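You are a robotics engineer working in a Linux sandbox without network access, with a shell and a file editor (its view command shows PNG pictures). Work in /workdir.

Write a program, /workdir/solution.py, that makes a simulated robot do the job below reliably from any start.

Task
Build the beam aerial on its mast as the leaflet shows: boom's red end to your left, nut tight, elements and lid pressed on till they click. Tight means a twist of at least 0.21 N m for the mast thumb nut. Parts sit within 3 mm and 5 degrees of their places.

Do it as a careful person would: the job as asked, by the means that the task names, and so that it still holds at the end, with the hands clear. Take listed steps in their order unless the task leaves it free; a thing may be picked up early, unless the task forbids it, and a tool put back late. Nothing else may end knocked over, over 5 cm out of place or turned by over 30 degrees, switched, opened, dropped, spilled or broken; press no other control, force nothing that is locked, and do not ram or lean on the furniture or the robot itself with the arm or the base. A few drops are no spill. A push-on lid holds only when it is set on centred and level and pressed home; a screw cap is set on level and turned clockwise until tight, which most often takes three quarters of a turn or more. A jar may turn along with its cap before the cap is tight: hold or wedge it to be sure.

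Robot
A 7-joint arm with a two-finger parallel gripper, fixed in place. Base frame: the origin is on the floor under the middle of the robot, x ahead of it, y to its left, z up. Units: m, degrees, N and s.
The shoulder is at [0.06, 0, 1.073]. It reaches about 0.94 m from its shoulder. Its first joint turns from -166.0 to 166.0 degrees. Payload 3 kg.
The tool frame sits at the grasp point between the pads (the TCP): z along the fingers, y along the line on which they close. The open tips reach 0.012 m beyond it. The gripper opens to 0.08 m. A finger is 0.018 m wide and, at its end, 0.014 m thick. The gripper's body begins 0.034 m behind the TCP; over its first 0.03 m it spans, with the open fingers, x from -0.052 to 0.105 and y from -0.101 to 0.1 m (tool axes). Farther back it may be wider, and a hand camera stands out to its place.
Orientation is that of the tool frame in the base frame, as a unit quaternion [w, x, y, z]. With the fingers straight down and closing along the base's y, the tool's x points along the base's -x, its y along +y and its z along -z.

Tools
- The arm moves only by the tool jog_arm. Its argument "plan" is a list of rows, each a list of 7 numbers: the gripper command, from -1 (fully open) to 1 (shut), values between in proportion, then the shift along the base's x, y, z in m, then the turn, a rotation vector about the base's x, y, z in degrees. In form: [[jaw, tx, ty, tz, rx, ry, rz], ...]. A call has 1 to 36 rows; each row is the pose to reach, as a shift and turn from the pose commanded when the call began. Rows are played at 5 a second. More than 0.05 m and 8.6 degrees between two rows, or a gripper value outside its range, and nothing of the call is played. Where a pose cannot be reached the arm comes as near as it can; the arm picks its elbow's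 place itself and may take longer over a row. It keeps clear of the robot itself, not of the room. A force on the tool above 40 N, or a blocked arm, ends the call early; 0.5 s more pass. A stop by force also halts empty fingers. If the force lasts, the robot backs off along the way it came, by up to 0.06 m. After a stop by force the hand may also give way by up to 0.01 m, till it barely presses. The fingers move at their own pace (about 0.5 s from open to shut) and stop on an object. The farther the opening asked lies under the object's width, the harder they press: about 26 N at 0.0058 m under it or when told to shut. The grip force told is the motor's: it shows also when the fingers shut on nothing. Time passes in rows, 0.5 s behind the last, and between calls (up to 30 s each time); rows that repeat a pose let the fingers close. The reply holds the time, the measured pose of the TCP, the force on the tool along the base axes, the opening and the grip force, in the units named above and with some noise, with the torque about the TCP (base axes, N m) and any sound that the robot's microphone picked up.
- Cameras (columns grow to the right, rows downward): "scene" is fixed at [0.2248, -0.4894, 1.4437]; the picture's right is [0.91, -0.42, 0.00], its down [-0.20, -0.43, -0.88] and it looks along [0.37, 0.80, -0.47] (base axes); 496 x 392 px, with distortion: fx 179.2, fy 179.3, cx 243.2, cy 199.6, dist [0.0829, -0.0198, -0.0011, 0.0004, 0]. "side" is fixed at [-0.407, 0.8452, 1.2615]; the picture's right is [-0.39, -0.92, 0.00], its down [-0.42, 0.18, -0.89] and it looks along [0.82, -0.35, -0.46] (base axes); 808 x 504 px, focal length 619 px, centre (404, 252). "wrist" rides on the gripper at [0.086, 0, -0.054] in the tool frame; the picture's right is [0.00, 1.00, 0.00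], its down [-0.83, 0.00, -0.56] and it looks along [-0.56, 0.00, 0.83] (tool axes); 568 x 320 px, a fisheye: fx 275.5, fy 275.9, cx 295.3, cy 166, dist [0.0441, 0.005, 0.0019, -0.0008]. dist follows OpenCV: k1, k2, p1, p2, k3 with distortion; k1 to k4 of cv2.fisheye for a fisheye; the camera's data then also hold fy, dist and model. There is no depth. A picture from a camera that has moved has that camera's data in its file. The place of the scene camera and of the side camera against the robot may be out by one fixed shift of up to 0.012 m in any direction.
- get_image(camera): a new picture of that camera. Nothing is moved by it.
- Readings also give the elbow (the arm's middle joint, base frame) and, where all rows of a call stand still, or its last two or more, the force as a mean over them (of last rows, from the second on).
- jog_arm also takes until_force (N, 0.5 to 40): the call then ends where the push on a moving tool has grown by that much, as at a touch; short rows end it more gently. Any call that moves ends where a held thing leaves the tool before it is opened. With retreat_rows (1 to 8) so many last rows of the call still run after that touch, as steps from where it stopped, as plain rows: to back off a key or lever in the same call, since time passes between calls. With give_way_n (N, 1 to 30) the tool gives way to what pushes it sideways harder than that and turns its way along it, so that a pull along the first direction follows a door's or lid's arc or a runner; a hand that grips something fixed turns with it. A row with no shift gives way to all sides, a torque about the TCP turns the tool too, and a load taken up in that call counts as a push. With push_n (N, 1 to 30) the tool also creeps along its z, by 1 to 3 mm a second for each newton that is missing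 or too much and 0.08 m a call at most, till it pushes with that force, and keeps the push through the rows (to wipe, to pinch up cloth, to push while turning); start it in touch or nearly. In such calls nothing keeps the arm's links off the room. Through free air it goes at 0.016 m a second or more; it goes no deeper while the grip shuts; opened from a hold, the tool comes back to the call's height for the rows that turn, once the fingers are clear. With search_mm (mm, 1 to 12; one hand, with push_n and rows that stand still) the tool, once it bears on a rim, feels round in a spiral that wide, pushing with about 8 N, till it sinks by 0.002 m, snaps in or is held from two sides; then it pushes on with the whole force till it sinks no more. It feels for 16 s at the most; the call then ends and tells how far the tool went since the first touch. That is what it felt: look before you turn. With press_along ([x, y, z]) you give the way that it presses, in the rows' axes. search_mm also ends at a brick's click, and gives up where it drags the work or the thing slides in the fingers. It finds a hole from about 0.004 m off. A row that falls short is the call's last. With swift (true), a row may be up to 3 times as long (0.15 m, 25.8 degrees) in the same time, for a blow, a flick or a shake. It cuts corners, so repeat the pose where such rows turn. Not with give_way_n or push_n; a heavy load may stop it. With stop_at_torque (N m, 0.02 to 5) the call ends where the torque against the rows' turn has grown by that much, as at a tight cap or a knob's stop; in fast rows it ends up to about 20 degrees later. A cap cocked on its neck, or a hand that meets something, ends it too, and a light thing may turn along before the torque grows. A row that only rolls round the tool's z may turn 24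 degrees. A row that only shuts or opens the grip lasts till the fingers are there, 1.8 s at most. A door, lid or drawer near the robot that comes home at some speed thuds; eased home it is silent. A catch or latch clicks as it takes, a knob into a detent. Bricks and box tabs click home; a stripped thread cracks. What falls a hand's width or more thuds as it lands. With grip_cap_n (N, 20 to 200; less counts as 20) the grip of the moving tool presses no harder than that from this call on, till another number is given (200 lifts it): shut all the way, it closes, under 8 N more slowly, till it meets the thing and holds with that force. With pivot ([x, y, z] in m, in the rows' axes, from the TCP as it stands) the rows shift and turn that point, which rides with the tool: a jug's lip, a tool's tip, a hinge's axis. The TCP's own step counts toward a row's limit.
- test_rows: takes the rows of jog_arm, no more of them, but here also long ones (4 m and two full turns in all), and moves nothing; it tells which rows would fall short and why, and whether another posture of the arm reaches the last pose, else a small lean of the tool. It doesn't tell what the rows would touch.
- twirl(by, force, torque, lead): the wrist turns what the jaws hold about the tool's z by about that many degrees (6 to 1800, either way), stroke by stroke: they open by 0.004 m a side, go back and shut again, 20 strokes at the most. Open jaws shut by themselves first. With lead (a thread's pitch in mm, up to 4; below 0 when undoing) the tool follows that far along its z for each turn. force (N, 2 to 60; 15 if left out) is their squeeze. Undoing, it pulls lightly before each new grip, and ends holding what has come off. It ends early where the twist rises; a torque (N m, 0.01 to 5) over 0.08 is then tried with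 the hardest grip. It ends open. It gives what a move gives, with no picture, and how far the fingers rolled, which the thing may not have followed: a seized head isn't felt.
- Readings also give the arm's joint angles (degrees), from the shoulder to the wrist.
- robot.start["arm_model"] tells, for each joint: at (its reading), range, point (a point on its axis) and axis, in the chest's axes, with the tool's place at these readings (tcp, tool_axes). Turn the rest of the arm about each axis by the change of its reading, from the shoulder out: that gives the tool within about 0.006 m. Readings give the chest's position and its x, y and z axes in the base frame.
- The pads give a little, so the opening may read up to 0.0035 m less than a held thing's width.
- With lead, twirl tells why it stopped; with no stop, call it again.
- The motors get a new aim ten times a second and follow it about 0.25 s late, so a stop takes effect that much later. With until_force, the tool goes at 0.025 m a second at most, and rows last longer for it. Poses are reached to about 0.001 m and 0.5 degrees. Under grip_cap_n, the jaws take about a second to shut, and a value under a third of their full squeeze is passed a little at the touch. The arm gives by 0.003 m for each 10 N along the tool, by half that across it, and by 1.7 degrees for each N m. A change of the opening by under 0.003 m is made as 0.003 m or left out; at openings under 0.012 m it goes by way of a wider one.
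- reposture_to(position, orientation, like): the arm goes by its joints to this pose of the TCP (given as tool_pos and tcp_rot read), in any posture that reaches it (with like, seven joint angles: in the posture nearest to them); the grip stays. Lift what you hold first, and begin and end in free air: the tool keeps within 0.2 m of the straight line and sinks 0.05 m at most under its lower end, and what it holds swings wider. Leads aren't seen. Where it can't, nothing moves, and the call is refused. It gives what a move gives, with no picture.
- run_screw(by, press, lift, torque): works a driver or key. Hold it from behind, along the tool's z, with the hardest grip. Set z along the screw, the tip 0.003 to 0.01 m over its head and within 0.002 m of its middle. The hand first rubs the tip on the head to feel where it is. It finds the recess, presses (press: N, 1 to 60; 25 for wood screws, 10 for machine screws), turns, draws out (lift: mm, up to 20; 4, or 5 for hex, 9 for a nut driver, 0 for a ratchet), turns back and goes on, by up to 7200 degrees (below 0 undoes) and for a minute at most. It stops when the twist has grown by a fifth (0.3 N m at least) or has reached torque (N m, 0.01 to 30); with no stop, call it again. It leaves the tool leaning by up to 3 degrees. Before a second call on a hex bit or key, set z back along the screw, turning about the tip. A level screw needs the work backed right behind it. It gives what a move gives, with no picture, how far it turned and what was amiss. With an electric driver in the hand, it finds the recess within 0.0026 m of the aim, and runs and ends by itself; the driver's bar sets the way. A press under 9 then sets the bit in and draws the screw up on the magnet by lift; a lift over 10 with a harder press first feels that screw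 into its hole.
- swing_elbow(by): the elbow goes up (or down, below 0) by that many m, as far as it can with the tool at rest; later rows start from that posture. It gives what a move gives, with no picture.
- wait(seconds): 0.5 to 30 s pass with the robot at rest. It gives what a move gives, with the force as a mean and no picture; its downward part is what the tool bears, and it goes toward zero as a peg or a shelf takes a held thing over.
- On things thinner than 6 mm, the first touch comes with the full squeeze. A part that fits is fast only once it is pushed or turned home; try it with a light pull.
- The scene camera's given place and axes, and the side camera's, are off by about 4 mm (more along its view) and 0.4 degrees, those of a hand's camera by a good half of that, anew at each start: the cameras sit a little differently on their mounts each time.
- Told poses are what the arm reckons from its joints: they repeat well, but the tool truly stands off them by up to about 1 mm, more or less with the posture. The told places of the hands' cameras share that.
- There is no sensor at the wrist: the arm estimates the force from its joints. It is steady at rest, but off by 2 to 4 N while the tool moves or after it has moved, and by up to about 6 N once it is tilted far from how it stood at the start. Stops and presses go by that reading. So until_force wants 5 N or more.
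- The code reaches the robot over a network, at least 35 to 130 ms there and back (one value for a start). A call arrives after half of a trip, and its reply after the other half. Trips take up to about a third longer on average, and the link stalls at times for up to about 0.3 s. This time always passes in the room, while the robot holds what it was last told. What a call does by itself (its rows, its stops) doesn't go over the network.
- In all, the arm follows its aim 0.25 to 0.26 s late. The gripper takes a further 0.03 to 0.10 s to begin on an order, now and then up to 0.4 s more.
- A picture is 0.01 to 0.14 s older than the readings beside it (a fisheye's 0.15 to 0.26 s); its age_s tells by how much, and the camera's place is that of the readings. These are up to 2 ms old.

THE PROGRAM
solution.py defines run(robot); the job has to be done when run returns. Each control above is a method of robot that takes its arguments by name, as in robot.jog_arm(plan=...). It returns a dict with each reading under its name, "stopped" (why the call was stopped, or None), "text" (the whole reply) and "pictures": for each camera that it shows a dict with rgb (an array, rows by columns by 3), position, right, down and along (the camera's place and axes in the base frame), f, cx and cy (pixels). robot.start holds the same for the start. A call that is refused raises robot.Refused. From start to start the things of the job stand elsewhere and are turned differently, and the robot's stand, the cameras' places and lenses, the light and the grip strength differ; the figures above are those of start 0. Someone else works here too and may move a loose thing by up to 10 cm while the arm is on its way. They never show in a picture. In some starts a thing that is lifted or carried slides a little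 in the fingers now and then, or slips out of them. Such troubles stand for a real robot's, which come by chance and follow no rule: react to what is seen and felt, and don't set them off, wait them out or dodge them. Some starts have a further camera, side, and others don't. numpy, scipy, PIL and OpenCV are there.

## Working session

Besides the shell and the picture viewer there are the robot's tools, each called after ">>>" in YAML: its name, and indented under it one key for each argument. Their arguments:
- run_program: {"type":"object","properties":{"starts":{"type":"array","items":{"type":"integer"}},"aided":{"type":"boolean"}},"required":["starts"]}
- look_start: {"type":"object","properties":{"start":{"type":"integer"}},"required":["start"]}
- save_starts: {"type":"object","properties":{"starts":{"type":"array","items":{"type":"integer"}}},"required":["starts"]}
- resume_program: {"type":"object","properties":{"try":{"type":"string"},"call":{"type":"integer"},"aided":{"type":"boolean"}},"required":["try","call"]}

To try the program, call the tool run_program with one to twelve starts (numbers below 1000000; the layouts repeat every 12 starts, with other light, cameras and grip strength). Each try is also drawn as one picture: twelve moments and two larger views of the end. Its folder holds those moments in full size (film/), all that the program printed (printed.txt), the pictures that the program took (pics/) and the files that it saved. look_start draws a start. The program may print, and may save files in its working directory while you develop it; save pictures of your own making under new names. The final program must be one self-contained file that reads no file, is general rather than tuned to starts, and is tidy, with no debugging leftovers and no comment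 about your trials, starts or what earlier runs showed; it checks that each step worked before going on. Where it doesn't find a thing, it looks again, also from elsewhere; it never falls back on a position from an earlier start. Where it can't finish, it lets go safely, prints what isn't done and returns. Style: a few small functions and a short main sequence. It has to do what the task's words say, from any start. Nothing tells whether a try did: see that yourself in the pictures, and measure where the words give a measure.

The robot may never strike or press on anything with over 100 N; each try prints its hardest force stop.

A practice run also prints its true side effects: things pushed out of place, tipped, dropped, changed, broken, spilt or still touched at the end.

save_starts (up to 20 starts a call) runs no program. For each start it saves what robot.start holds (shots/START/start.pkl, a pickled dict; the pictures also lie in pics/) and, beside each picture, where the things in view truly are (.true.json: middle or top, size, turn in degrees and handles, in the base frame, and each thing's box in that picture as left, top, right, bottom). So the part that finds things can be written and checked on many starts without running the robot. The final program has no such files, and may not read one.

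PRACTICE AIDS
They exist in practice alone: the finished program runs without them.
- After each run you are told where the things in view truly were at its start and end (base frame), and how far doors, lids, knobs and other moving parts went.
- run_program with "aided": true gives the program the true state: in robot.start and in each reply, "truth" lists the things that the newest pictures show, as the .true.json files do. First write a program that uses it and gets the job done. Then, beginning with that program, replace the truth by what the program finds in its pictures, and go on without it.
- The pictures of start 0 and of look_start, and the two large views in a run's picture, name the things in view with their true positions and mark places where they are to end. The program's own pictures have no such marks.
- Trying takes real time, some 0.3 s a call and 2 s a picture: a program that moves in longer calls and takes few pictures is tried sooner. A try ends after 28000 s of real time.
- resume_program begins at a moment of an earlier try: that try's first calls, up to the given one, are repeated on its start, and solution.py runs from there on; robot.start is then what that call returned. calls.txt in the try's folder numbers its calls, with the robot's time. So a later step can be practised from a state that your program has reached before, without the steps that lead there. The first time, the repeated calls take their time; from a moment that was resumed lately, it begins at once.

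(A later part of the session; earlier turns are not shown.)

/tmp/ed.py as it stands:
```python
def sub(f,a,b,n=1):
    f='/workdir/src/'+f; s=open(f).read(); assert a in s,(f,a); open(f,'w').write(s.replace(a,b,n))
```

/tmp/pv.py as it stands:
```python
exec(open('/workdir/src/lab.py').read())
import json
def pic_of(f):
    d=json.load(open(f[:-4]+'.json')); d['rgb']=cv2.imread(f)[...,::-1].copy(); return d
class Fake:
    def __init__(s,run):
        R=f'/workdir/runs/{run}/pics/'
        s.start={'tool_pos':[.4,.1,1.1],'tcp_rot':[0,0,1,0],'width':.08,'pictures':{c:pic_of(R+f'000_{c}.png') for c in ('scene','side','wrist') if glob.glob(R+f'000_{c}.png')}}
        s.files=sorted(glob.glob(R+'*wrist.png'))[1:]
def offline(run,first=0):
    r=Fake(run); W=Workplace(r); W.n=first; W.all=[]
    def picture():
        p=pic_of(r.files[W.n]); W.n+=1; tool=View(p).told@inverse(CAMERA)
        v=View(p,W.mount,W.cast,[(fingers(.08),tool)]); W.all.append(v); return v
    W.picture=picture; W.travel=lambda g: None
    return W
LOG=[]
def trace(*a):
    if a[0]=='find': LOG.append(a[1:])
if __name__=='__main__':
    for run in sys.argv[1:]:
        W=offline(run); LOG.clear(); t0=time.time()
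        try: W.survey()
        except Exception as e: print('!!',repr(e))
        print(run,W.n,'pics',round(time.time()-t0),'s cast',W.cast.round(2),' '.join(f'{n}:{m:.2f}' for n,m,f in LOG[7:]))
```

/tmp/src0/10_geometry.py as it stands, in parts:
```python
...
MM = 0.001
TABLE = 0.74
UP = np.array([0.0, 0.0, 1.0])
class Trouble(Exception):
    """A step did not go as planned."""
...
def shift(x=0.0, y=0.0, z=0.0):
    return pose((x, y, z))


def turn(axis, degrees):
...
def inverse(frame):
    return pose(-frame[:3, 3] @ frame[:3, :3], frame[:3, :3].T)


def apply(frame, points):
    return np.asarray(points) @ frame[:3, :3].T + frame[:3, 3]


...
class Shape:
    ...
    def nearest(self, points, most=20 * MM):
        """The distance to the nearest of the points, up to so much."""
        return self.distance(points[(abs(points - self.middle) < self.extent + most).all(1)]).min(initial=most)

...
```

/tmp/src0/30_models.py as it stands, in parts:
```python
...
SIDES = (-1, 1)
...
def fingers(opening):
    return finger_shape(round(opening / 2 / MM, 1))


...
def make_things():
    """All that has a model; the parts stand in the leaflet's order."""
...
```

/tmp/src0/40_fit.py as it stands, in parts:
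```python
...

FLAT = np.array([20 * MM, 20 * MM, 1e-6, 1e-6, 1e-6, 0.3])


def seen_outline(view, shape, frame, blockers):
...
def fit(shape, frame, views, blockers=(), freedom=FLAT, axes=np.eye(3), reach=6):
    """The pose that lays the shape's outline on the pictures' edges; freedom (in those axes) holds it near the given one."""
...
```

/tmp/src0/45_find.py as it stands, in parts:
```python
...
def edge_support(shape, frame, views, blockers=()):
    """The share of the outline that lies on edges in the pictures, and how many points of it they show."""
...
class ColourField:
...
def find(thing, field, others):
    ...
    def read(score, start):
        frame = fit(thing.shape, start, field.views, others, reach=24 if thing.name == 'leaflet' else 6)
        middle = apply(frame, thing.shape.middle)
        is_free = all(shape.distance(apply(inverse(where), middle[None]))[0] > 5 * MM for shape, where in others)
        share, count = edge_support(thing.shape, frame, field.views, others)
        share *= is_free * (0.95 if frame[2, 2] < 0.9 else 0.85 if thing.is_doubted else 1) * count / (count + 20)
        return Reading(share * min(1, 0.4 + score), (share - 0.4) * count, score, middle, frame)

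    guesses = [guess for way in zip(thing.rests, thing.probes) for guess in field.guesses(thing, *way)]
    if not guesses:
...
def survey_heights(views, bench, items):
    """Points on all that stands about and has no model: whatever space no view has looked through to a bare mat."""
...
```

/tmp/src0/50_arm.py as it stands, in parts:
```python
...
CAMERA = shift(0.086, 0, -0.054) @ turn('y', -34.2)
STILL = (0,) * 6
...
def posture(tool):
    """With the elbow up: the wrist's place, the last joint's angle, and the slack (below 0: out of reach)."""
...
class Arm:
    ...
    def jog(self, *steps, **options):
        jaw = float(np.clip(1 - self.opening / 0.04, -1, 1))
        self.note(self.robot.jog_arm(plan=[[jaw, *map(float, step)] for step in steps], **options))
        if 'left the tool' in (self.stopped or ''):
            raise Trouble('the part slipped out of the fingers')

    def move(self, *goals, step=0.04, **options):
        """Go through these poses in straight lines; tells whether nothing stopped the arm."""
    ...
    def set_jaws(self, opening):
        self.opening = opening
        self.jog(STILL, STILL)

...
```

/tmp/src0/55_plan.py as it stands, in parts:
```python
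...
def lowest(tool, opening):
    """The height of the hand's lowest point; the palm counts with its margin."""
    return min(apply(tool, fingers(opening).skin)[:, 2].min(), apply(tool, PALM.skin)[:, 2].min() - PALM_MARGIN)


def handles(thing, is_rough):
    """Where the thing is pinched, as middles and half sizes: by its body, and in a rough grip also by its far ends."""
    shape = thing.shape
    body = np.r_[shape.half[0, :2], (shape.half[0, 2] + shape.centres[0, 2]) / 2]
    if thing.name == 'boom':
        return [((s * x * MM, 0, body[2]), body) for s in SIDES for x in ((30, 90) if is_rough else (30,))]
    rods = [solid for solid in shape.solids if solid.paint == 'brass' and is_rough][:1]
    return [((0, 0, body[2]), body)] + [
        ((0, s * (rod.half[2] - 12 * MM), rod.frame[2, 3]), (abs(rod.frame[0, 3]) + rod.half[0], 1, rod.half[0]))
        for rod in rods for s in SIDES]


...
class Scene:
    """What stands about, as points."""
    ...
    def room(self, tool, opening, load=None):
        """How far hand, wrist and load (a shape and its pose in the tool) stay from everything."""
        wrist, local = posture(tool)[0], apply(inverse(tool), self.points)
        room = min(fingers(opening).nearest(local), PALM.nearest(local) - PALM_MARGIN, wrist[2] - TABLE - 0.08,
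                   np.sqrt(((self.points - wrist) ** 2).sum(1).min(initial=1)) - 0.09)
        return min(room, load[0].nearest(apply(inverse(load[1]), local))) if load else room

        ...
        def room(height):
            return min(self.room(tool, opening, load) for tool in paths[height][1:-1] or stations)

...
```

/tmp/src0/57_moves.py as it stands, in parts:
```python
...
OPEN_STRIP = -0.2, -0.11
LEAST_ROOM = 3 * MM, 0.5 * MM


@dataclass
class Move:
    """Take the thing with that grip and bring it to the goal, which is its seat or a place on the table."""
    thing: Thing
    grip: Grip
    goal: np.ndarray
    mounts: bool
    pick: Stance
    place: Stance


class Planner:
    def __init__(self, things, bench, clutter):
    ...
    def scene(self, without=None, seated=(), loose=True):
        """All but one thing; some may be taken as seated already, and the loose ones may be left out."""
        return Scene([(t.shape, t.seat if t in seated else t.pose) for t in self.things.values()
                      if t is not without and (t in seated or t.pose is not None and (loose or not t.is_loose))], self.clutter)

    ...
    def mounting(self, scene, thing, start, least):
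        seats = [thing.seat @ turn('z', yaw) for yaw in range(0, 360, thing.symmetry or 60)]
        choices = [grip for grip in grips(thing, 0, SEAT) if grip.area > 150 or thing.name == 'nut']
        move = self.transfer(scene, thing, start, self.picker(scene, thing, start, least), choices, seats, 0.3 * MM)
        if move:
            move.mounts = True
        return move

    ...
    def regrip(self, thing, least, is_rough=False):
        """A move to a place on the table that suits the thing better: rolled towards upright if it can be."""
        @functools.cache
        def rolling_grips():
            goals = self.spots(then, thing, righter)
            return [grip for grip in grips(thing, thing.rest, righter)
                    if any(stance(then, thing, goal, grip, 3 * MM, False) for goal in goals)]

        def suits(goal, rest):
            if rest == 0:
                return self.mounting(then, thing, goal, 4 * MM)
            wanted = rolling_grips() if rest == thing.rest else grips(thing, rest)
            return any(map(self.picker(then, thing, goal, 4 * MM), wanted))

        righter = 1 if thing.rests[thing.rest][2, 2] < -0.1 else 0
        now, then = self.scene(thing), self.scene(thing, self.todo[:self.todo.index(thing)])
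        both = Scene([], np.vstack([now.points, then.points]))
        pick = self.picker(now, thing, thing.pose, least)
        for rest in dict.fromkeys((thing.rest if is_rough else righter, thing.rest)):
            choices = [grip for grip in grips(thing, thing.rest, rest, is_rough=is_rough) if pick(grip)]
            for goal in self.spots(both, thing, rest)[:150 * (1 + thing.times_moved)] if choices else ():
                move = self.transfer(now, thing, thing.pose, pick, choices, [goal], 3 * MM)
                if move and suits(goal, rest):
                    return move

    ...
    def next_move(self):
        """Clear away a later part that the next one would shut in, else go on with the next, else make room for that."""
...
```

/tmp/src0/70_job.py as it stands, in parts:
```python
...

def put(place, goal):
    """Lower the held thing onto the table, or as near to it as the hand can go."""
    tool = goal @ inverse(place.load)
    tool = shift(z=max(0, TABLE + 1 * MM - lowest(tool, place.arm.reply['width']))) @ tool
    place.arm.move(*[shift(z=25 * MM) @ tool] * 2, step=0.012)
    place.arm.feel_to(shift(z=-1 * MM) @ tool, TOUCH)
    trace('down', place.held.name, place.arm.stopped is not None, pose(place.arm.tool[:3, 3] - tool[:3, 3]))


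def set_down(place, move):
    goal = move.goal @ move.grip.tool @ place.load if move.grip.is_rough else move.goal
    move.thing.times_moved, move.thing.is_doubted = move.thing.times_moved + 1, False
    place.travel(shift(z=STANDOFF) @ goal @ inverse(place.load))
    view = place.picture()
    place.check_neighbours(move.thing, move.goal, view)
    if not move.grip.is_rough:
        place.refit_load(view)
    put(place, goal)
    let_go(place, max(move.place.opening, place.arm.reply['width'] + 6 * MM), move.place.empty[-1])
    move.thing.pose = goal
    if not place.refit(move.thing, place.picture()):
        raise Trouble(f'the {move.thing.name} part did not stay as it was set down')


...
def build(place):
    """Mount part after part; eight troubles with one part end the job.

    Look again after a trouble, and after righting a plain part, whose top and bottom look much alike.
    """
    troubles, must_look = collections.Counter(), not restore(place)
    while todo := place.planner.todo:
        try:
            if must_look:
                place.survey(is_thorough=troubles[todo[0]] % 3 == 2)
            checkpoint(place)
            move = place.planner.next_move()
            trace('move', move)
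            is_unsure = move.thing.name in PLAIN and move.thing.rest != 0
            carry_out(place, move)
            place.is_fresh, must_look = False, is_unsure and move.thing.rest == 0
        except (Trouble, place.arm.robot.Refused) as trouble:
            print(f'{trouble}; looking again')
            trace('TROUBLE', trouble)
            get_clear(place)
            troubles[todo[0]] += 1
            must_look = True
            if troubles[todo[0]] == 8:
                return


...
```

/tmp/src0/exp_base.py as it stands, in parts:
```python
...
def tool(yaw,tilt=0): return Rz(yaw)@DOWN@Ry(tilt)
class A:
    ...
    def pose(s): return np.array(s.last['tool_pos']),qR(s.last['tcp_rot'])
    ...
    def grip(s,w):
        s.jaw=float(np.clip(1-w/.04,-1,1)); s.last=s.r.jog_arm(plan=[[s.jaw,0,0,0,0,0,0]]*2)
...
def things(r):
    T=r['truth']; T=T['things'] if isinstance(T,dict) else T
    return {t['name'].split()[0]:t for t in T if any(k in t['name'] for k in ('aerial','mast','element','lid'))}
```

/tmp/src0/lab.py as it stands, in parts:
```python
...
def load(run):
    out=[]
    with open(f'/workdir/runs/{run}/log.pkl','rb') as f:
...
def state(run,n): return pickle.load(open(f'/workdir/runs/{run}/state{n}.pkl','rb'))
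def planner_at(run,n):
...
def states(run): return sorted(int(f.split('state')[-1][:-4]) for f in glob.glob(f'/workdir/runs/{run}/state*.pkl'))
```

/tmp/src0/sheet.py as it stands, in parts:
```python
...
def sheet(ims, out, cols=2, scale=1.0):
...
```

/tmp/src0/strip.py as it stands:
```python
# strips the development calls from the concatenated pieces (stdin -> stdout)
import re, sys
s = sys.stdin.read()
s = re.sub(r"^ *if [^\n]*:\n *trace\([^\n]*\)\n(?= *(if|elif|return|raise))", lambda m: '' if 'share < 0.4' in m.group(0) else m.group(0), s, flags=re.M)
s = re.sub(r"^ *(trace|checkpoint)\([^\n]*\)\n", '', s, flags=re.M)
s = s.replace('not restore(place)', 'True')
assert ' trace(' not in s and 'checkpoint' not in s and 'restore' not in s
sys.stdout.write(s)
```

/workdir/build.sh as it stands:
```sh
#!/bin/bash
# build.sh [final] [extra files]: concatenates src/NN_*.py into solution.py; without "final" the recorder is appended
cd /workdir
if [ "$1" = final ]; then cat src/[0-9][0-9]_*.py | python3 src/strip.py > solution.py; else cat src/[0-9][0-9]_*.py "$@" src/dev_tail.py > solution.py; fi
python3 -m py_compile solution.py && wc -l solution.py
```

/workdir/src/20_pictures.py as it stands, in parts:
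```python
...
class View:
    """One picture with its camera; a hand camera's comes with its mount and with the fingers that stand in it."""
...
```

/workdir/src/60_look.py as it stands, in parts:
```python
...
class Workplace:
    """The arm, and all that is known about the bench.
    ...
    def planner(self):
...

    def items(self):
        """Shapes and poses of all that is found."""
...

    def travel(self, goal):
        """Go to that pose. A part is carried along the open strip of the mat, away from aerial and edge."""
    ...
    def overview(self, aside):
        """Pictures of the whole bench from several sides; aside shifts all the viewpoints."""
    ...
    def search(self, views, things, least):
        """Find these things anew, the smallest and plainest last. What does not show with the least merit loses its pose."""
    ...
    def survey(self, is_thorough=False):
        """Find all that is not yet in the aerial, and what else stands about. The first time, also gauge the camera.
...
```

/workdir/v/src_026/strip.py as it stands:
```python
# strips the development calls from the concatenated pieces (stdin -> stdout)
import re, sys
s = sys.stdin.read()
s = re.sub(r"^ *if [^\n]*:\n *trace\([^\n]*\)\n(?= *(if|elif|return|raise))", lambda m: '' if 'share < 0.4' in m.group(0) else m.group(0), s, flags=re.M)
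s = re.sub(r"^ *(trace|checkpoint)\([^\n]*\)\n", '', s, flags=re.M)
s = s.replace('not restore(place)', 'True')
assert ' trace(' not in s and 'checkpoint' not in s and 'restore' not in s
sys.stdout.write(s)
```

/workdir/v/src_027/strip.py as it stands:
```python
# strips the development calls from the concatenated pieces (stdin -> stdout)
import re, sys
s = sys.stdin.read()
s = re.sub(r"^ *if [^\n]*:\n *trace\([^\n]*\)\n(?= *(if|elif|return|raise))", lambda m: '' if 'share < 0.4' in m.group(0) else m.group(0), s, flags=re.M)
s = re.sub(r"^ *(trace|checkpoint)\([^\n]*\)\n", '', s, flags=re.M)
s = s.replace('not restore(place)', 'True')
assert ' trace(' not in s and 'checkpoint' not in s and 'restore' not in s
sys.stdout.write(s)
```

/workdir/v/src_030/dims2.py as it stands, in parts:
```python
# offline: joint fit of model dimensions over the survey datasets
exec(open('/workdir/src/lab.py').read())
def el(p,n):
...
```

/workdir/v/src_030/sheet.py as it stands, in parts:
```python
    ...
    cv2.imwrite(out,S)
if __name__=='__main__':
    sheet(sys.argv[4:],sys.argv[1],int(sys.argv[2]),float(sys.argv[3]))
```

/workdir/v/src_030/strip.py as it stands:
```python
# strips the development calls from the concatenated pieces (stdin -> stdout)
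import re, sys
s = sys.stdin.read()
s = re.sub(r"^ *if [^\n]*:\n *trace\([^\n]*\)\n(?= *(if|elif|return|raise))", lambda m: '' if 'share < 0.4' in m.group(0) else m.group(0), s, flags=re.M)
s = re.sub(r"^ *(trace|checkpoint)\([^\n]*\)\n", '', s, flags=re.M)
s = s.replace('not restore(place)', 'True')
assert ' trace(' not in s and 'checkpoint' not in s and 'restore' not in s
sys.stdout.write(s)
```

View /tmp/o.png

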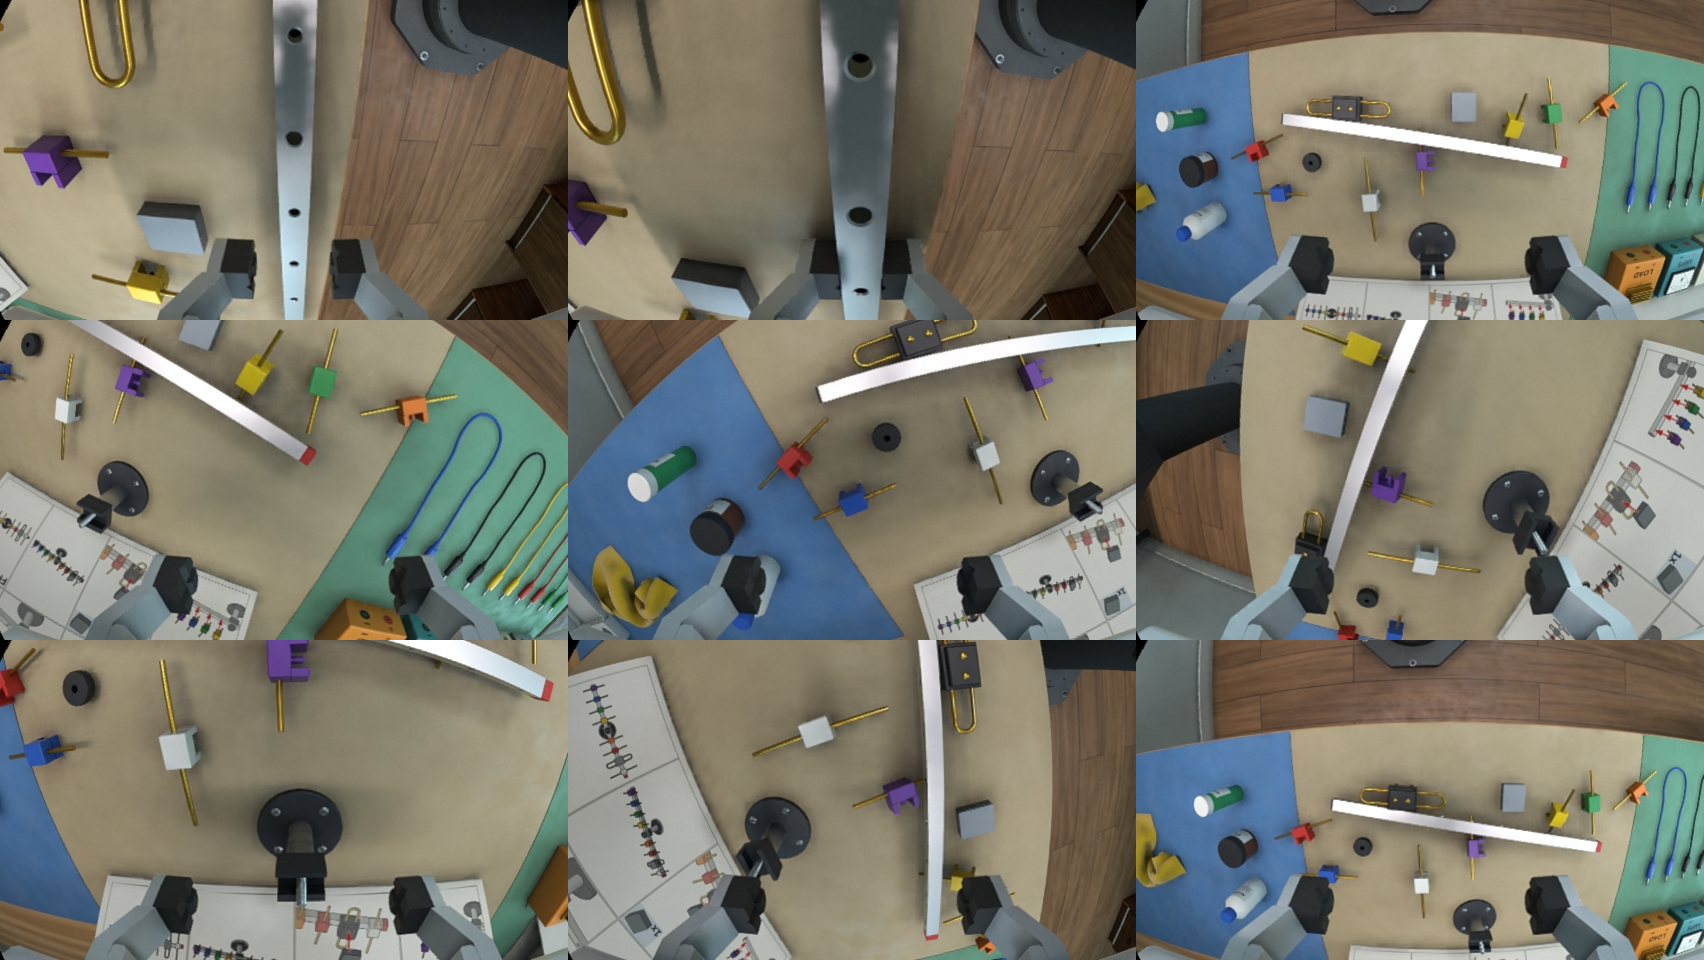

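```bash
cd /workdir; export OMP_NUM_THREADS=1 OPENBLAS_NUM_THREADS=1; cat > /tmp/b9.py <<'E'
import sys
sys.argv=sys.argv[:1]
exec(open('/tmp/pv.py').read().split("if __name__")[0])
W=offline('030_start9921'); W.survey()
print(W.n,' '.join(f'{n}:{m:.2f}' for n,m,f in LOG[7:])); LOG.clear()
files=W.arm.robot.files
W.n=[i for i,f in enumerate(files) if '115_' in f][0]
V=W.overview(np.zeros(3))
W.search(V,[t for t in W.things.values() if t.is_loose],.2)
print(' '.join(f'{n}:{m:.2f}' for n,m,f in LOG))
b=W.things['boom']; print(b.rest,inverse(W.bench)@b.pose)
pickle.dump((W.bench,W.mount,W.cast,{n:t.pose for n,t in W.things.items()},[pic_of(f) for f in files[W.n-8:W.n]]),open('/tmp/b9.pkl','wb'))
E
python3 /tmp/b9.py
```

```text
8 mast:0.70 leaflet:0.71 boom:0.60 white:0.67 black:0.57 red:0.66 orange:0.52 yellow:0.65 green:0.50 blue:0.76 purple:0.71 nut:0.83 lid:0.71
boom:0.37 white:0.67 black:0.45 red:0.68 orange:0.51 yellow:0.21 green:0.47 blue:0.64 purple:0.33 nut:0.81 lid:0.68
1 [[-0.989 -0.     0.149  0.012]
 [ 0.149 -0.     0.989 -0.179]
 [-0.     1.     0.     0.008]
 [ 0.     0.     0.     1.   ]]
```

```bash
cd /workdir; export OMP_NUM_THREADS=1 OPENBLAS_NUM_THREADS=1; cat > /tmp/b10.py <<'E'
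exec(open('/workdir/src/lab.py').read())
bench,mount,cast,P,pics=pickle.load(open('/tmp/b9.pkl','rb'))
T=make_things()
for n,p in P.items(): T[n].pose=p
V=[View(p,mount,cast,[(fingers(.08),View(p).told@inverse(CAMERA))]) for p in pics]
b=T['boom']; others=[(t.shape,t.pose) for n,t in T.items() if n in('mast','leaflet')]
FREE=np.array([.02,.02,.02,.2,.2,.3])
for roll in (0,90):
  for z in (0,10,20,30):
    t0=time.time()
    st=shift(z=z*MM)@b.pose@pose(b.shape.middle)@turn('x',roll)@pose(-b.shape.middle)
    f=fit(b.shape,st,V,others,FREE,reach=8)
    s1=edge_support(b.shape,f,V,others)
    f=fit(b.shape,f,V,others,FREE,reach=6)
    g=inverse(bench)@f
    print(roll,z,np.round(s1,2),np.round(edge_support(b.shape,f,V,others),2),apply(g,b.shape.middle)*1e3,g[2,:3],round(time.time()-t0,1))
E
python3 /tmp/b10.py
```

```text
0 0 [   0.72 2268.4 ] [   0.72 2268.4 ] [  18.052 -172.334   16.433] [ 0.037  0.999 -0.038] 0.3
0 10 [   0.71 2268.4 ] [   0.72 2268.4 ] [  18.12  -172.344   16.429] [ 0.037  0.999 -0.038] 0.3
0 20 [   0.71 2269.4 ] [   0.72 2268.4 ] [  18.051 -172.332   16.422] [ 0.037  0.999 -0.038] 0.3
0 30 [   0.71 2269.  ] [   0.72 2268.  ] [  18.044 -172.331   16.427] [ 0.037  0.999 -0.038] 0.3
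90 0 [   0.68 2187.  ] [   0.68 2187.6 ] [  17.84  -171.947   15.586] [ 0.038  0.031 -0.999] 0.3
90 10 [   0.67 2272.4 ] [   0.68 2187.6 ] [  17.83  -171.948   15.584] [ 0.038  0.03  -0.999] 0.3
90 20 [   0.66 2271.  ] [   0.68 2187.  ] [  17.855 -171.987   15.609] [ 0.038  0.025 -0.999] 0.3
90 30 [   0.6 2257.6] [   0.68 2272.4 ] [  17.793 -172.052   15.699] [ 0.037  0.012 -0.999] 0.3
```

```bash
cd /workdir; export OMP_NUM_THREADS=1 OPENBLAS_NUM_THREADS=1; python3 - <<'E'
import sys; sys.path.insert(0,'/tmp')
from ed import sub
sub('40_fit.py','''FLAT = np.array([20 * MM, 20 * MM, 1e-6, 1e-6, 1e-6, 0.3])
''','''FLAT = np.array([20 * MM, 20 * MM, 1e-6, 1e-6, 1e-6, 0.3])
PROPPED = np.array([20 * MM, 20 * MM, 20 * MM, 0.2, 0.2, 0.3])
''')
sub('45_find.py','''        frame = fit(thing.shape, start, field.views, others, reach=24 if thing.name == 'leaflet' else 6)
        middle = apply(frame, thing.shape.middle)
''','''        frame = fit(thing.shape, start, field.views, others, reach=24 if thing.name == 'leaflet' else 6)
        prior = 0.95 if frame[2, 2] < 0.9 else 0.85 if thing.is_doubted else 1
        if thing.name == 'boom':  # It may lie across other parts, and only its holes tell its top from its side.
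            propped = fit(thing.shape, frame, field.views, others, PROPPED, reach=8)
            is_propped = (apply(propped, thing.shape.middle) - apply(frame, thing.shape.middle))[2] > 3 * MM
            frame, prior = propped if is_propped else frame, 0.99 if frame[2, 2] < 0.9 else prior
        middle = apply(frame, thing.shape.middle)
''')
sub('45_find.py','''        share *= is_free * (0.95 if frame[2, 2] < 0.9 else 0.85 if thing.is_doubted else 1) * count / (count + 20)
''','''        share *= is_free * prior * count / (count + 20)
''')
sub('55_plan.py','''        return [((s * x * MM, 0, body[2]), body) for s in SIDES for x in ((30, 90) if is_rough else (30,))]
''','''        return [((x * MM, 0, body[2]), body) for x in (range(-90, 91, 30) if is_rough else (-30, 30))]
''')
sub('57_moves.py','''LEAST_ROOM = 3 * MM, 0.5 * MM
''','''LEAST_ROOM = 3 * MM, 0.5 * MM
TIPPING_JAWS = 30 * MM
''')
sub('57_moves.py','''    """Take the thing with that grip and bring it to the goal, which is its seat or a place on the table."""
''','''    """Take the thing with that grip and bring it to the goal, which is its seat or a place on the table.

    A boom on its side cannot be rolled in the hand; push is the way in which it is tipped over after it is set down.
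    """
''')
sub('57_moves.py','''    place: Stance

''','''    place: Stance
    push: np.ndarray = None

''')
sub('57_moves.py','''        def suits(goal, rest):
            if rest == 0:
                return self.mounting(then, thing, goal, 4 * MM)
''','''        def suits(move, goal, rest):
            if rest == 0:
                return self.mounting(then, thing, goal, 4 * MM)
            if thing.name == 'boom':
                move.push = np.copysign(1, goal[:3, 2] @ self.bench[:3, 1]) * goal[:3, 2]
                return all(now.room(pose(far * move.push) @ goal @ move.grip.tool, TIPPING_JAWS,
                                    (thing.shape, inverse(move.grip.tool))) > 3 * MM for far in (0, 20 * MM))
''')
sub('57_moves.py','if move and suits(goal, rest):','if move and suits(move, goal, rest):')
sub('70_job.py','''def set_down(place, move):
''','''def tip_over(place, push):
    """With the fingers on both sides of the boom, let one pad push it, high up, over its far edge."""
    arm, place.held = place.arm, None
    arm.set_jaws(TIPPING_JAWS)
    start = shift(z=TABLE + 9 * MM - apply(arm.tool, fingers(TIPPING_JAWS).skin)[:, 2].min()) @ arm.tool
    arc = [pose((across * push + up * UP) * MM) @ start for across, up in ((0, 0), (7, 0), (12, 5), (19, 8), (24, 9), (24, 50))]
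    arm.move(*arc[:-1], step=0.002)
    arm.move(arc[-1], step=0.015)


def set_down(place, move):
''')
sub('70_job.py','''    put(place, goal)
    let_go''','''    put(place, goal)
    if move.push is not None:
        move.thing.pose = pose(15 * MM * move.push) @ goal
        return tip_over(place, move.push)
    let_go''')
sub('70_job.py','''            place.is_fresh, must_look = False, is_unsure and move.thing.rest == 0
''','''            place.is_fresh, must_look = False, is_unsure and move.thing.rest == 0 or move.push is not None
''')
sub('70_job.py','''    Look again after a trouble, and after righting a plain part, whose top and bottom look much alike.
''','''    Look again after a trouble, after tipping the boom, and after righting a plain part, whose top and bottom look alike.
''')
E
cat > /tmp/b11.py <<'E'
exec(open('/workdir/src/lab.py').read())
bench,mount,cast,P,pics=pickle.load(open('/tmp/b9.pkl','rb'))
p=Workplace.__new__(Workplace); p.held=None; p.things=make_things(); p.bench,p.mount,p.cast=bench,mount,cast
for n,q in P.items(): p.things[n].pose=q
V=[View(q,mount,cast,[(fingers(.08),View(q).told@inverse(CAMERA))]) for q in pics]
def trace(*a):
    if a[0]=='find': print(a[1],round(a[2],2),end=' ')
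p.search(V,[t for t in p.things.values() if t.is_loose],.3)
b=p.things['boom']; print(b.rest,inverse(bench)@b.pose)
p.clutter=survey_heights(V,bench,p.items())
t0=time.time(); m=p.planner.next_move(); print(time.time()-t0,m.thing.name,m.grip.is_rough,m.grip.tool[:3,3],m.push,inverse(bench)@m.goal)
for run in sorted(glob.glob('/workdir/runs/023_*')):
    run=run.split('/')[-1]; _,B,_,_,_,T=state(run,states(run)[0]); print(run,(inverse(B)@T['boom'][0])[:2,3],(inverse(B)@T['mast'][0])[:2,3])
E
python3 /tmp/b11.py
```

```text
boom 0.65 white 0.67 black 0.45 red 0.68 orange 0.51 yellow 0.24 green 0.47 blue 0.64 purple 0.35 nut 0.81 lid 0.68 1 [[-0.988  0.043  0.151  0.002]
 [ 0.152  0.034  0.988 -0.177]
 [ 0.037  0.999 -0.04   0.017]
 [ 0.     0.     0.     1.   ]]
5.949159383773804 boom False [-0.029  0.007  0.007] [-0.242  0.97   0.   ] [[-0.5    0.    -0.866 -0.255]
 [-0.866 -0.     0.5   -0.135]
 [ 0.     1.     0.     0.008]
 [ 0.     0.     0.     1.   ]]
023_start36 [-0.014 -0.237] [ 0.003 -0.002]
023_start37 [ 0.003 -0.255] [-0.001  0.001]
023_start38 [ 0.006 -0.265] [-0.003 -0.007]
023_start39 [-0.039 -0.264] [-0.003 -0.006]
023_start40 [-0.08  -0.243] [ 0.005 -0.003]
023_start41 [-0.006 -0.261] [ 0.008 -0.007]
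023_start42 [-0.037 -0.253] [-0.003 -0.003]
023_start43 [-0.019 -0.253] [-0.009  0.004]
023_start44 [-0.06  -0.263] [-0.001 -0.004]
023_start45 [ 0.026 -0.274] [-0.003  0.001]
023_start46 [ 0.026 -0.263] [-0.004 -0.012]
023_start47 [-0.034 -0.24 ] [0.003 0.004]
```

```bash
cd /workdir; export OMP_NUM_THREADS=1 OPENBLAS_NUM_THREADS=1; cat /tmp/why.py | head -40; cat > /tmp/b12.py <<'E'
exec(open('/workdir/src/lab.py').read())
COL={'boom':(200,200,200),'nut':(60,60,60),'white':(255,255,255),'black':(30,30,30),'red':(0,0,255),'orange':(0,140,255),'yellow':(0,220,220),'green':(0,180,0),'blue':(255,80,0),'purple':(200,0,150),'lid':(150,140,130),'mast':(0,0,0),'leaflet':(220,220,220)}
def planview(P,m=None,txt=''):
    im=np.full((260,480,3),(120,160,180),np.uint8); B=inverse(P.bench)
    def dots(pts,c):
        q=apply(B,pts)
        for x,y in zip(240+q[:,0]*550,65-q[:,1]*550):
            if 0<=x<480 and 0<=y<260: im[int(y),int(x)]=c
    dots(P.clutter,(80,80,200)); im[int(65+.31*550)]=0
    for n,t in P.things.items():
        if t.pose is not None: dots(apply(t.pose,t.shape.skin),COL[n])
    if m:
        dots(apply(m.goal,m.thing.shape.skin),(255,0,255))
        for T in (m.thing.pose,m.goal): dots(apply(T@m.grip.tool,fingers(.03).skin),(255,255,0))
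    cv2.putText(im,txt,(4,255),0,.4,(0,0,0)); return im
if __name__=='__main__':
  part=int(sys.argv[1]); ims=[]
  rng=np.random.default_rng(part)
  for run in sorted(glob.glob('/workdir/runs/023_*'))[part::2]:
    run=run.split('/')[-1]
    n=[n for n in states(run) if state(run,n)[5]['boom'][1]][-1]
    for k in range(2):
        P=planner_at(run,n); b=P.things['boom']; sc=P.scene(b)
        fixed=Scene([(P.things[k].shape,P.things[k].pose) for k in('mast','leaflet')],P.clutter)
        while True:
            F=P.bench@shift(rng.uniform(-.06,.06),rng.uniform(-.27,-.1))@turn('z',rng.uniform(-20,20))@b.rests[1]
            if b.shape.nearest(apply(inverse(F),fixed.points))<.002: continue
            z=next(z for z in np.arange(0,.06,.002) if b.shape.nearest(apply(inverse(shift(z=z)@F),sc.points))>0)
            if z<.023: break
        b.pose=shift(z=z)@F; t0=time.time(); seq=[]; first=None
        for _ in range(6):
            try: m=P.next_move()
            except Trouble as e: seq.append('FAIL'); m=None; break
            seq.append(m.thing.name+('R' if m.grip.is_rough else ''))
            if m.thing is b: break
            m.thing.pose=m.goal; m.thing.times_moved+=1
        txt=f'{run} z{z*1e3:.0f} {seq} {time.time()-t0:.0f}s'; print(txt,flush=True); ims.append(planview(P,m,txt))
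  sheet(ims,f'/tmp/b12_{part}.png',3)
E
python3 /tmp/b12.py 0 & python3 /tmp/b12.py 1; wait
```

```text
exec(open('/workdir/src/lab.py').read())
run,n,name=sys.argv[1],int(sys.argv[2]),sys.argv[3]
P=planner_at(run,n); th=P.things[name]; sc=P.scene(th)
clean=Scene([(t.shape,t.pose) for t in P.things.values() if t is not th and t.pose is not None],np.empty((0,3)))
for g in grips(th,th.rest):
    tool=th.pose@g.tool; sl=posture(tool)[2]
    if sl>-0.3: print('w%.0f a%d'%(g.width*1e3,g.area),'z',tool[:3,2],'x',tool[:3,0],'slack %.2f'%sl,'room %.1f clean %.1f'%(sc.room(tool,g.width+3.6*MM)*1e3,clean.room(tool,g.width+3.6*MM)*1e3),stance(sc,th,th.pose,g,.5*MM,True) is not None)
im=np.full((700,1100,3),255,np.uint8)
def px(p): q=apply(inverse(P.bench),p); return np.c_[550+q[:,0]*1000,350-q[:,1]*1000].astype(int),q[:,2]
q,z=px(P.clutter)
for a,b in sorted(zip(map(tuple,q),z),key=lambda t:t[1]): cv2.circle(im,tuple(map(int,a)),3,(0,int(200-b*1600),255),-1)
for t in P.things.values():
    if t.pose is not None:
        for a in px(apply(t.pose,t.shape.skin))[0]: cv2.circle(im,tuple(map(int,a)),1,(255,0,0) if t is th else (90,90,90),-1)
cv2.imwrite('/tmp/why.png',im)
023_start37 z0 ['boomR'] 42s
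023_start37 z20 ['boom'] 3s
023_start39 z0 ['boom'] 3s
023_start39 z0 ['boom'] 3s
023_start36 z0 ['boomR'] 59s
023_start36 z20 ['boom'] 3s
023_start38 z20 ['boom'] 3s
023_start41 z0 ['boomR'] 53s
023_start41 z0 ['boom'] 3s
023_start38 z0 ['boomR'] 43s
023_start43 z20 ['boom'] 2s
023_start43 z0 ['boom'] 2s
023_start45 z0 ['boom'] 3s
023_start45 z0 ['boom'] 3s
023_start47 z0 ['boom'] 3s
023_start47 z0 ['boom'] 3s
023_start40 z0 ['boomR'] 46s
023_start40 z0 ['boom'] 2s
023_start42 z0 ['boom'] 3s
023_start42 z20 ['boom'] 2s
023_start44 z0 ['boom'] 3s
023_start44 z0 ['boomR'] 56s
023_start46 z20 ['boomR'] 23s
023_start46 z20 ['boom'] 2s
```

View /tmp/b12_0.png

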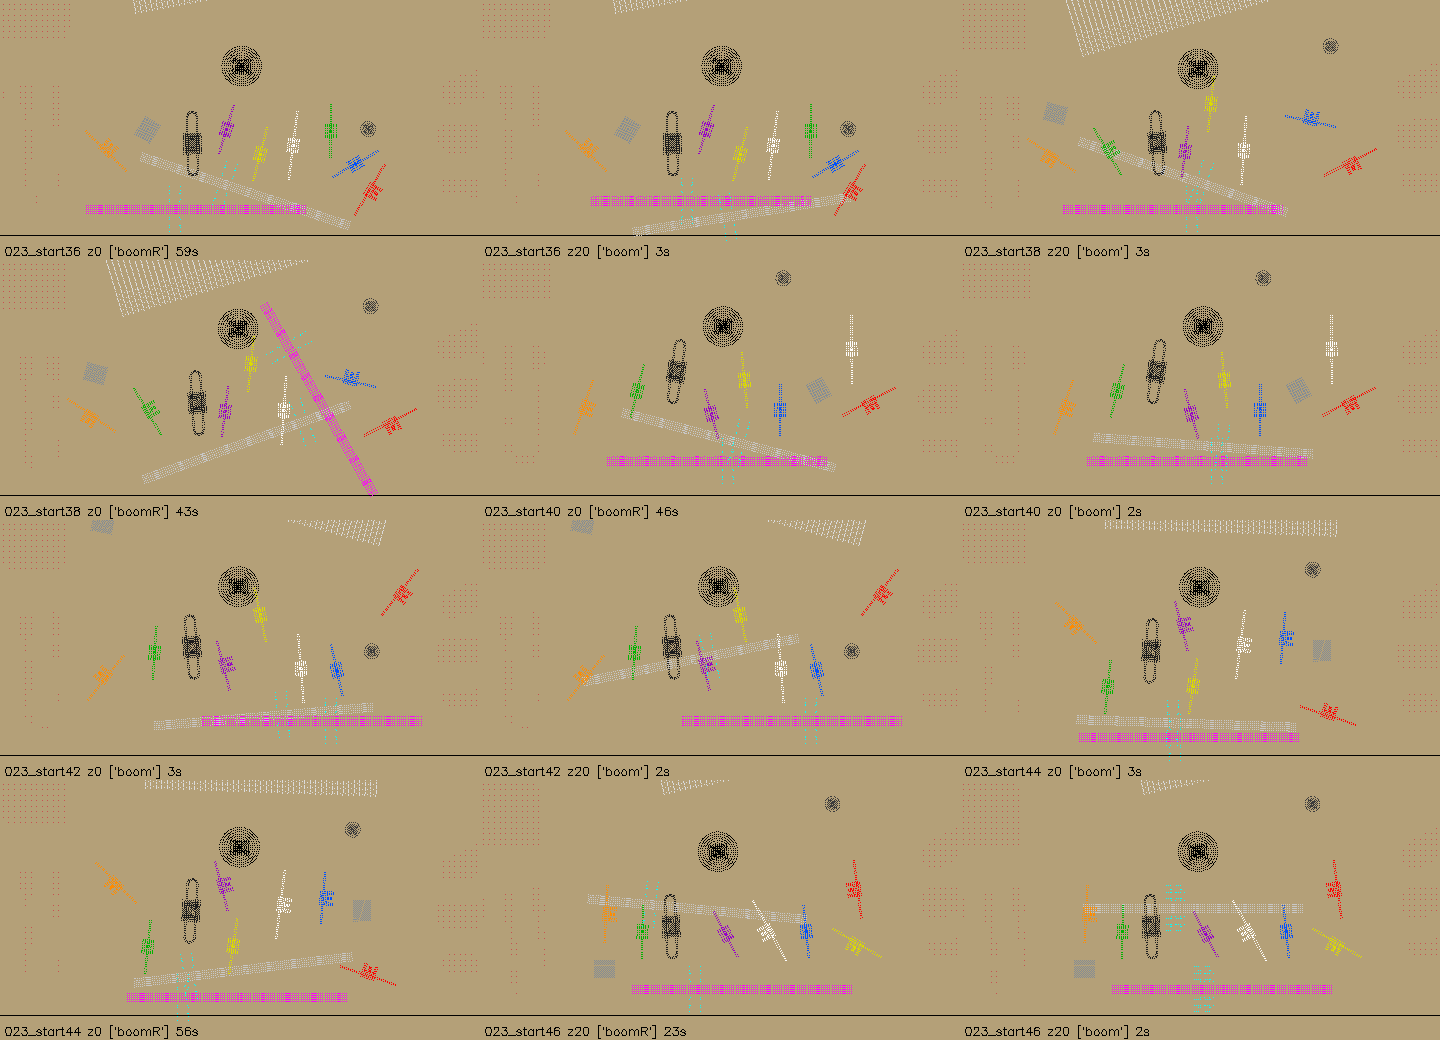

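```bash
cd /workdir; cat > src/x_boomdrop.py <<'E'


# development only: drops the boom once on its way, and ends after the first element
_take = take
_dropped = set()
def take(place, move):
    arm, name = place.arm, move.thing.name
    if not place.things['white'].is_loose and _SHORT:
        raise KeyboardInterrupt
    _take(place, move)
    rng = np.random.default_rng(int(abs(place.mount[0, 3]) * 1e9))
    if name == 'boom' and name not in _dropped and move.mounts:
        _dropped.add(name)
        here = arm.tool
        y = apply(inverse(place.bench), here[:3, 3])[1]
        here = pose((rng.uniform(-0.23, -0.12) - y) * place.bench[:3, 1]) @ here
        options = [shift(z=0.025 + 0.005 * i) @ here @ turn('x', s * _ROLL(rng)) for s in rng.permutation([-1, 1]) for i in range(12)]
        scene = place.planner.scene(move.thing)
        goal = next((o for o in options if posture(o)[2] > 0.05 and lowest(o, 0.05) > TABLE + 0.008 and scene.room(o, 0.05) > 0.005), options[-1])
        place.travel(goal)
        trace('MONKEY', name, goal)
        arm.opening = 0.05
        arm.jog(STILL, STILL, STILL)
        place.held = None
        arm.move(shift(z=0.05) @ arm.tool)
        raise Trouble('monkey dropped the ' + name)
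_SHORT = True
_ROLL = lambda rng: rng.uniform(45, 60)
_build = build
def build(place):
    try: _build(place)
    except KeyboardInterrupt: pass
E
./build.sh src/x_boomdrop.py
```

```text
1544 solution.py
```

>>> run_program:
  starts: [24,25,26,29]
  aided: true

```text
start 24: the program ran to its end; ended at 2016 s after 850 calls; force stops 0; side effects: none; picture: runs/037_start24/film.png
truly, at the start (base frame, m): aerial boom middle [0.25, 0.528, 0.747], turned -45.0 degrees; mast thumb nut middle [0.513, 0.441, 0.747], turned -72.0 degrees; white reflector element middle [0.395, 0.514, 0.753], turned -51.0 degrees; black dipole element middle [0.266, 0.643, 0.757], turned -42.0 degrees; red director element middle [0.441, 0.353, 0.75], turned 104.0 degrees; orange director element middle [0.15, 0.743, 0.75], turned -179.0 degrees; yellow director element middle [0.341, 0.544, 0.753], turned -58.0 degrees; green director element middle [0.305, 0.778, 0.753], turned -53.0 degrees; blue director element middle [0.422, 0.63, 0.753], turned -39.0 degrees; purple director element middle [0.328, 0.619, 0.753], turned -61.0 degrees; dipole lid middle [0.231, 0.841, 0.746], turned -154.0 degrees
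truly, at the end (base frame, m): aerial boom middle [0.425, 0.685, 0.807], turned -45.0 degrees; mast thumb nut middle [0.428, 0.682, 0.822], turned -42.0 degrees; white reflector element middle [0.376, 0.483, 0.753], turned 136.0 degrees; black dipole element middle [0.267, 0.644, 0.757], turned -42.0 degrees; red director element middle [0.441, 0.353, 0.75], turned 104.0 degrees; orange director element middle [0.153, 0.752, 0.75], turned -136.0 degrees; yellow director element middle [0.354, 0.542, 0.753], turned -59.0 degrees; green director element middle [0.461, 0.486, 0.753], turned 136.0 degrees; blue director element middle [0.455, 0.412, 0.753], turned 123.0 degrees; purple director element middle [0.328, 0.619, 0.753], turned -61.0 degrees; dipole lid middle [0.224, 0.715, 0.746], turned 106.0 degrees; swab tube middle [0.544, 0.262, 0.783], turned -35.0 degrees; flux jar middle [0.605, 0.322, 0.764], turned -35.0 degrees; alcohol bottle middle [0.665, 0.382, 0.789], turned -35.0 degrees; beam aerial leaflet middle [0.582, 0.844, 0.873], turned -34.0 degrees
monkey dropped the boom; looking again
The nut is tight at 0.3 N m.
the white part did not go onto its seat; looking again
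the white part did not go onto its seat; looking again
the white part did not go onto its seat; looking again
the white part did not go onto its seat; looking again
the white part did not go onto its seat; looking again
the white part did not go onto its seat; looking again
the white part did not go onto its seat; looking again
the white part did not go onto its seat; looking again
Not mounted: white, black, red, orange, yellow, green, blue, purple, lid

start 25: the program ran to its end; ended at 1842 s after 824 calls; force stops 0; side effects: none; picture: runs/037_start25/film.png
truly, at the start (base frame, m): aerial boom middle [0.209, 0.469, 0.747], turned -47.0 degrees; mast thumb nut middle [0.511, 0.579, 0.747], turned -6.0 degrees; white reflector element middle [0.356, 0.478, 0.753], turned -56.0 degrees; black dipole element middle [0.251, 0.639, 0.757], turned -35.0 degrees; red director element middle [0.454, 0.343, 0.75], turned -169.0 degrees; orange director element middle [0.208, 0.738, 0.75], turned 50.0 degrees; yellow director element middle [0.346, 0.577, 0.753], turned -42.0 degrees; green director element middle [0.143, 0.653, 0.753], turned -35.0 degrees; blue director element middle [0.415, 0.43, 0.75], turned -38.0 degrees; purple director element middle [0.272, 0.581, 0.753], turned -46.0 degrees; dipole lid middle [0.314, 0.805, 0.746], turned -123.0 degrees
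truly, at the end (base frame, m): aerial boom middle [0.28, 0.373, 0.748], turned -48.0 degrees; mast thumb nut middle [0.275, 0.486, 0.747], turned -140.0 degrees; white reflector element middle [0.359, 0.485, 0.753], turned 134.0 degrees; black dipole element middle [0.251, 0.64, 0.757], turned -36.0 degrees; red director element middle [0.454, 0.343, 0.75], turned -169.0 degrees; orange director element middle [0.208, 0.738, 0.75], turned 50.0 degrees; yellow director element middle [0.346, 0.577, 0.753], turned -42.0 degrees; green director element middle [0.158, 0.608, 0.75], turned -158.0 degrees; blue director element middle [0.42, 0.445, 0.75], turned -46.0 degrees; purple director element middle [0.282, 0.59, 0.753], turned -49.0 degrees; dipole lid middle [0.496, 0.409, 0.746], turned 134.0 degrees; beam aerial leaflet middle [0.563, 0.769, 0.873], turned -43.0 degrees; alcohol bottle middle [0.629, 0.346, 0.789], turned -35.0 degrees; flux jar middle [0.569, 0.286, 0.764], turned -35.0 degrees; swab tube middle [0.509, 0.226, 0.783], turned -35.0 degrees
monkey dropped the boom; looking again
the hand cannot get at the boom part; looking again
the hand cannot get at the boom part; looking again
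the hand cannot get at the boom part; looking again
the hand cannot get at the boom part; looking again
the hand cannot get at the boom part; looking again
the hand cannot get at the boom part; looking again
the hand cannot get at the boom part; looking again
Not mounted: boom, nut, white, black, red, orange, yellow, green, blue, purple, lid

start 26: the program ran to its end; ended at 1864 s after 810 calls; force stops 0; side effects: none; picture: runs/037_start26/film.png
truly, at the start (base frame, m): aerial boom middle [0.211, 0.464, 0.747], turned -43.0 degrees; mast thumb nut middle [0.589, 0.503, 0.747], turned -138.0 degrees; white reflector element middle [0.343, 0.484, 0.753], turned -49.0 degrees; black dipole element middle [0.244, 0.607, 0.757], turned -42.0 degrees; red director element middle [0.461, 0.324, 0.75], turned 53.0 degrees; orange director element middle [0.088, 0.728, 0.75], turned 13.0 degrees; yellow director element middle [0.363, 0.586, 0.753], turned -52.0 degrees; green director element middle [0.248, 0.735, 0.75], turned -13.0 degrees; blue director element middle [0.471, 0.437, 0.75], turned -148.0 degrees; purple director element middle [0.268, 0.56, 0.753], turned -52.0 degrees; dipole lid middle [0.154, 0.778, 0.746], turned -152.0 degrees; swab tube middle [0.509, 0.226, 0.783], turned -35.0 degrees; flux jar middle [0.569, 0.286, 0.764], turned -35.0 degrees; alcohol bottle middle [0.629, 0.346, 0.789], turned -35.0 degrees
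truly, at the end (base frame, m): aerial boom middle [0.39, 0.65, 0.807], turned -46.0 degrees; mast thumb nut middle [0.392, 0.647, 0.822], turned -49.0 degrees; white reflector element middle [0.389, 0.488, 0.753], turned 134.0 degrees; black dipole element middle [0.246, 0.609, 0.757], turned -41.0 degrees; red director element middle [0.461, 0.324, 0.75], turned 53.0 degrees; orange director element middle [0.088, 0.728, 0.75], turned 13.0 degrees; yellow director element middle [0.363, 0.586, 0.753], turned -52.0 degrees; green director element middle [0.185, 0.667, 0.75], turned -173.0 degrees; blue director element middle [0.471, 0.437, 0.75], turned -148.0 degrees; purple director element middle [0.278, 0.568, 0.753], turned -51.0 degrees; dipole lid middle [0.154, 0.778, 0.746], turned -152.0 degrees; alcohol bottle middle [0.629, 0.346, 0.789], turned -35.0 degrees; flux jar middle [0.569, 0.286, 0.764], turned -35.0 degrees; beam aerial leaflet middle [0.492, 0.791, 0.873], turned -29.0 degrees; swab tube middle [0.509, 0.226, 0.783], turned -35.0 degrees
monkey dropped the boom; looking again
The nut is tight at 0.22 N m.
the white part did not go onto its seat; looking again
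the white part did not go onto its seat; looking again
the white part did not go onto its seat; looking again
the white part did not go onto its seat; looking again
the white part did not go onto its seat; looking again
the white part did not go onto its seat; looking again
the white part did not go onto its seat; looking again
the white part did not go onto its seat; looking again
Not mounted: white, black, red, orange, yellow, green, blue, purple, lid

start 29: the program ran to its end; ended at 1480 s after 600 calls; force stops 0; side effects: none; picture: runs/037_start29/film.png
truly, at the start (base frame, m): aerial boom middle [0.198, 0.483, 0.747], turned -43.0 degrees; mast thumb nut middle [0.567, 0.433, 0.747], turned 127.0 degrees; white reflector element middle [0.489, 0.57, 0.75], turned 54.0 degrees; black dipole element middle [0.233, 0.611, 0.757], turned -43.0 degrees; red director element middle [0.495, 0.377, 0.75], turned -177.0 degrees; orange director element middle [0.149, 0.785, 0.75], turned -81.0 degrees; yellow director element middle [0.37, 0.601, 0.753], turned -41.0 degrees; green director element middle [0.21, 0.656, 0.753], turned -47.0 degrees; blue director element middle [0.365, 0.44, 0.753], turned -59.0 degrees; purple director element middle [0.275, 0.516, 0.753], turned -70.0 degrees; dipole lid middle [0.303, 0.738, 0.746], turned -20.0 degrees
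truly, at the end (base frame, m): aerial boom middle [0.251, 0.533, 0.773], turned -44.0 degrees; mast thumb nut middle [0.567, 0.433, 0.747], turned 127.0 degrees; white reflector element middle [0.386, 0.509, 0.75], turned -77.0 degrees; black dipole element middle [0.233, 0.611, 0.757], turned -43.0 degrees; red director element middle [0.495, 0.377, 0.75], turned -177.0 degrees; orange director element middle [0.121, 0.669, 0.752], turned -166.0 degrees; yellow director element middle [0.383, 0.439, 0.752], turned 104.0 degrees; green director element middle [0.21, 0.656, 0.753], turned -47.0 degrees; blue director element middle [0.434, 0.371, 0.753], turned -60.0 degrees; purple director element middle [0.275, 0.516, 0.753], turned -70.0 degrees; dipole lid middle [0.3, 0.59, 0.746], turned -46.0 degrees; beam aerial leaflet middle [0.46, 0.846, 0.873], turned -46.0 degrees; blue test plug middle [0.116, 0.843, 0.746], turned -45.0 degrees; blue test plug middle [0.08, 0.88, 0.746], turned -45.0 degrees; blue test lead middle [0.013, 0.777, 0.743]
the blue part has been moved; looking again
monkey dropped the boom; looking again
the boom part was not found; looking again
the boom part was not found; looking again
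the boom part was not found; looking again
the boom part was not found; looking again
the boom part was not found; looking again
the boom part was not found; looking again
Not mounted: boom, nut, white, black, red, orange, yellow, green, blue, purple, lid
```

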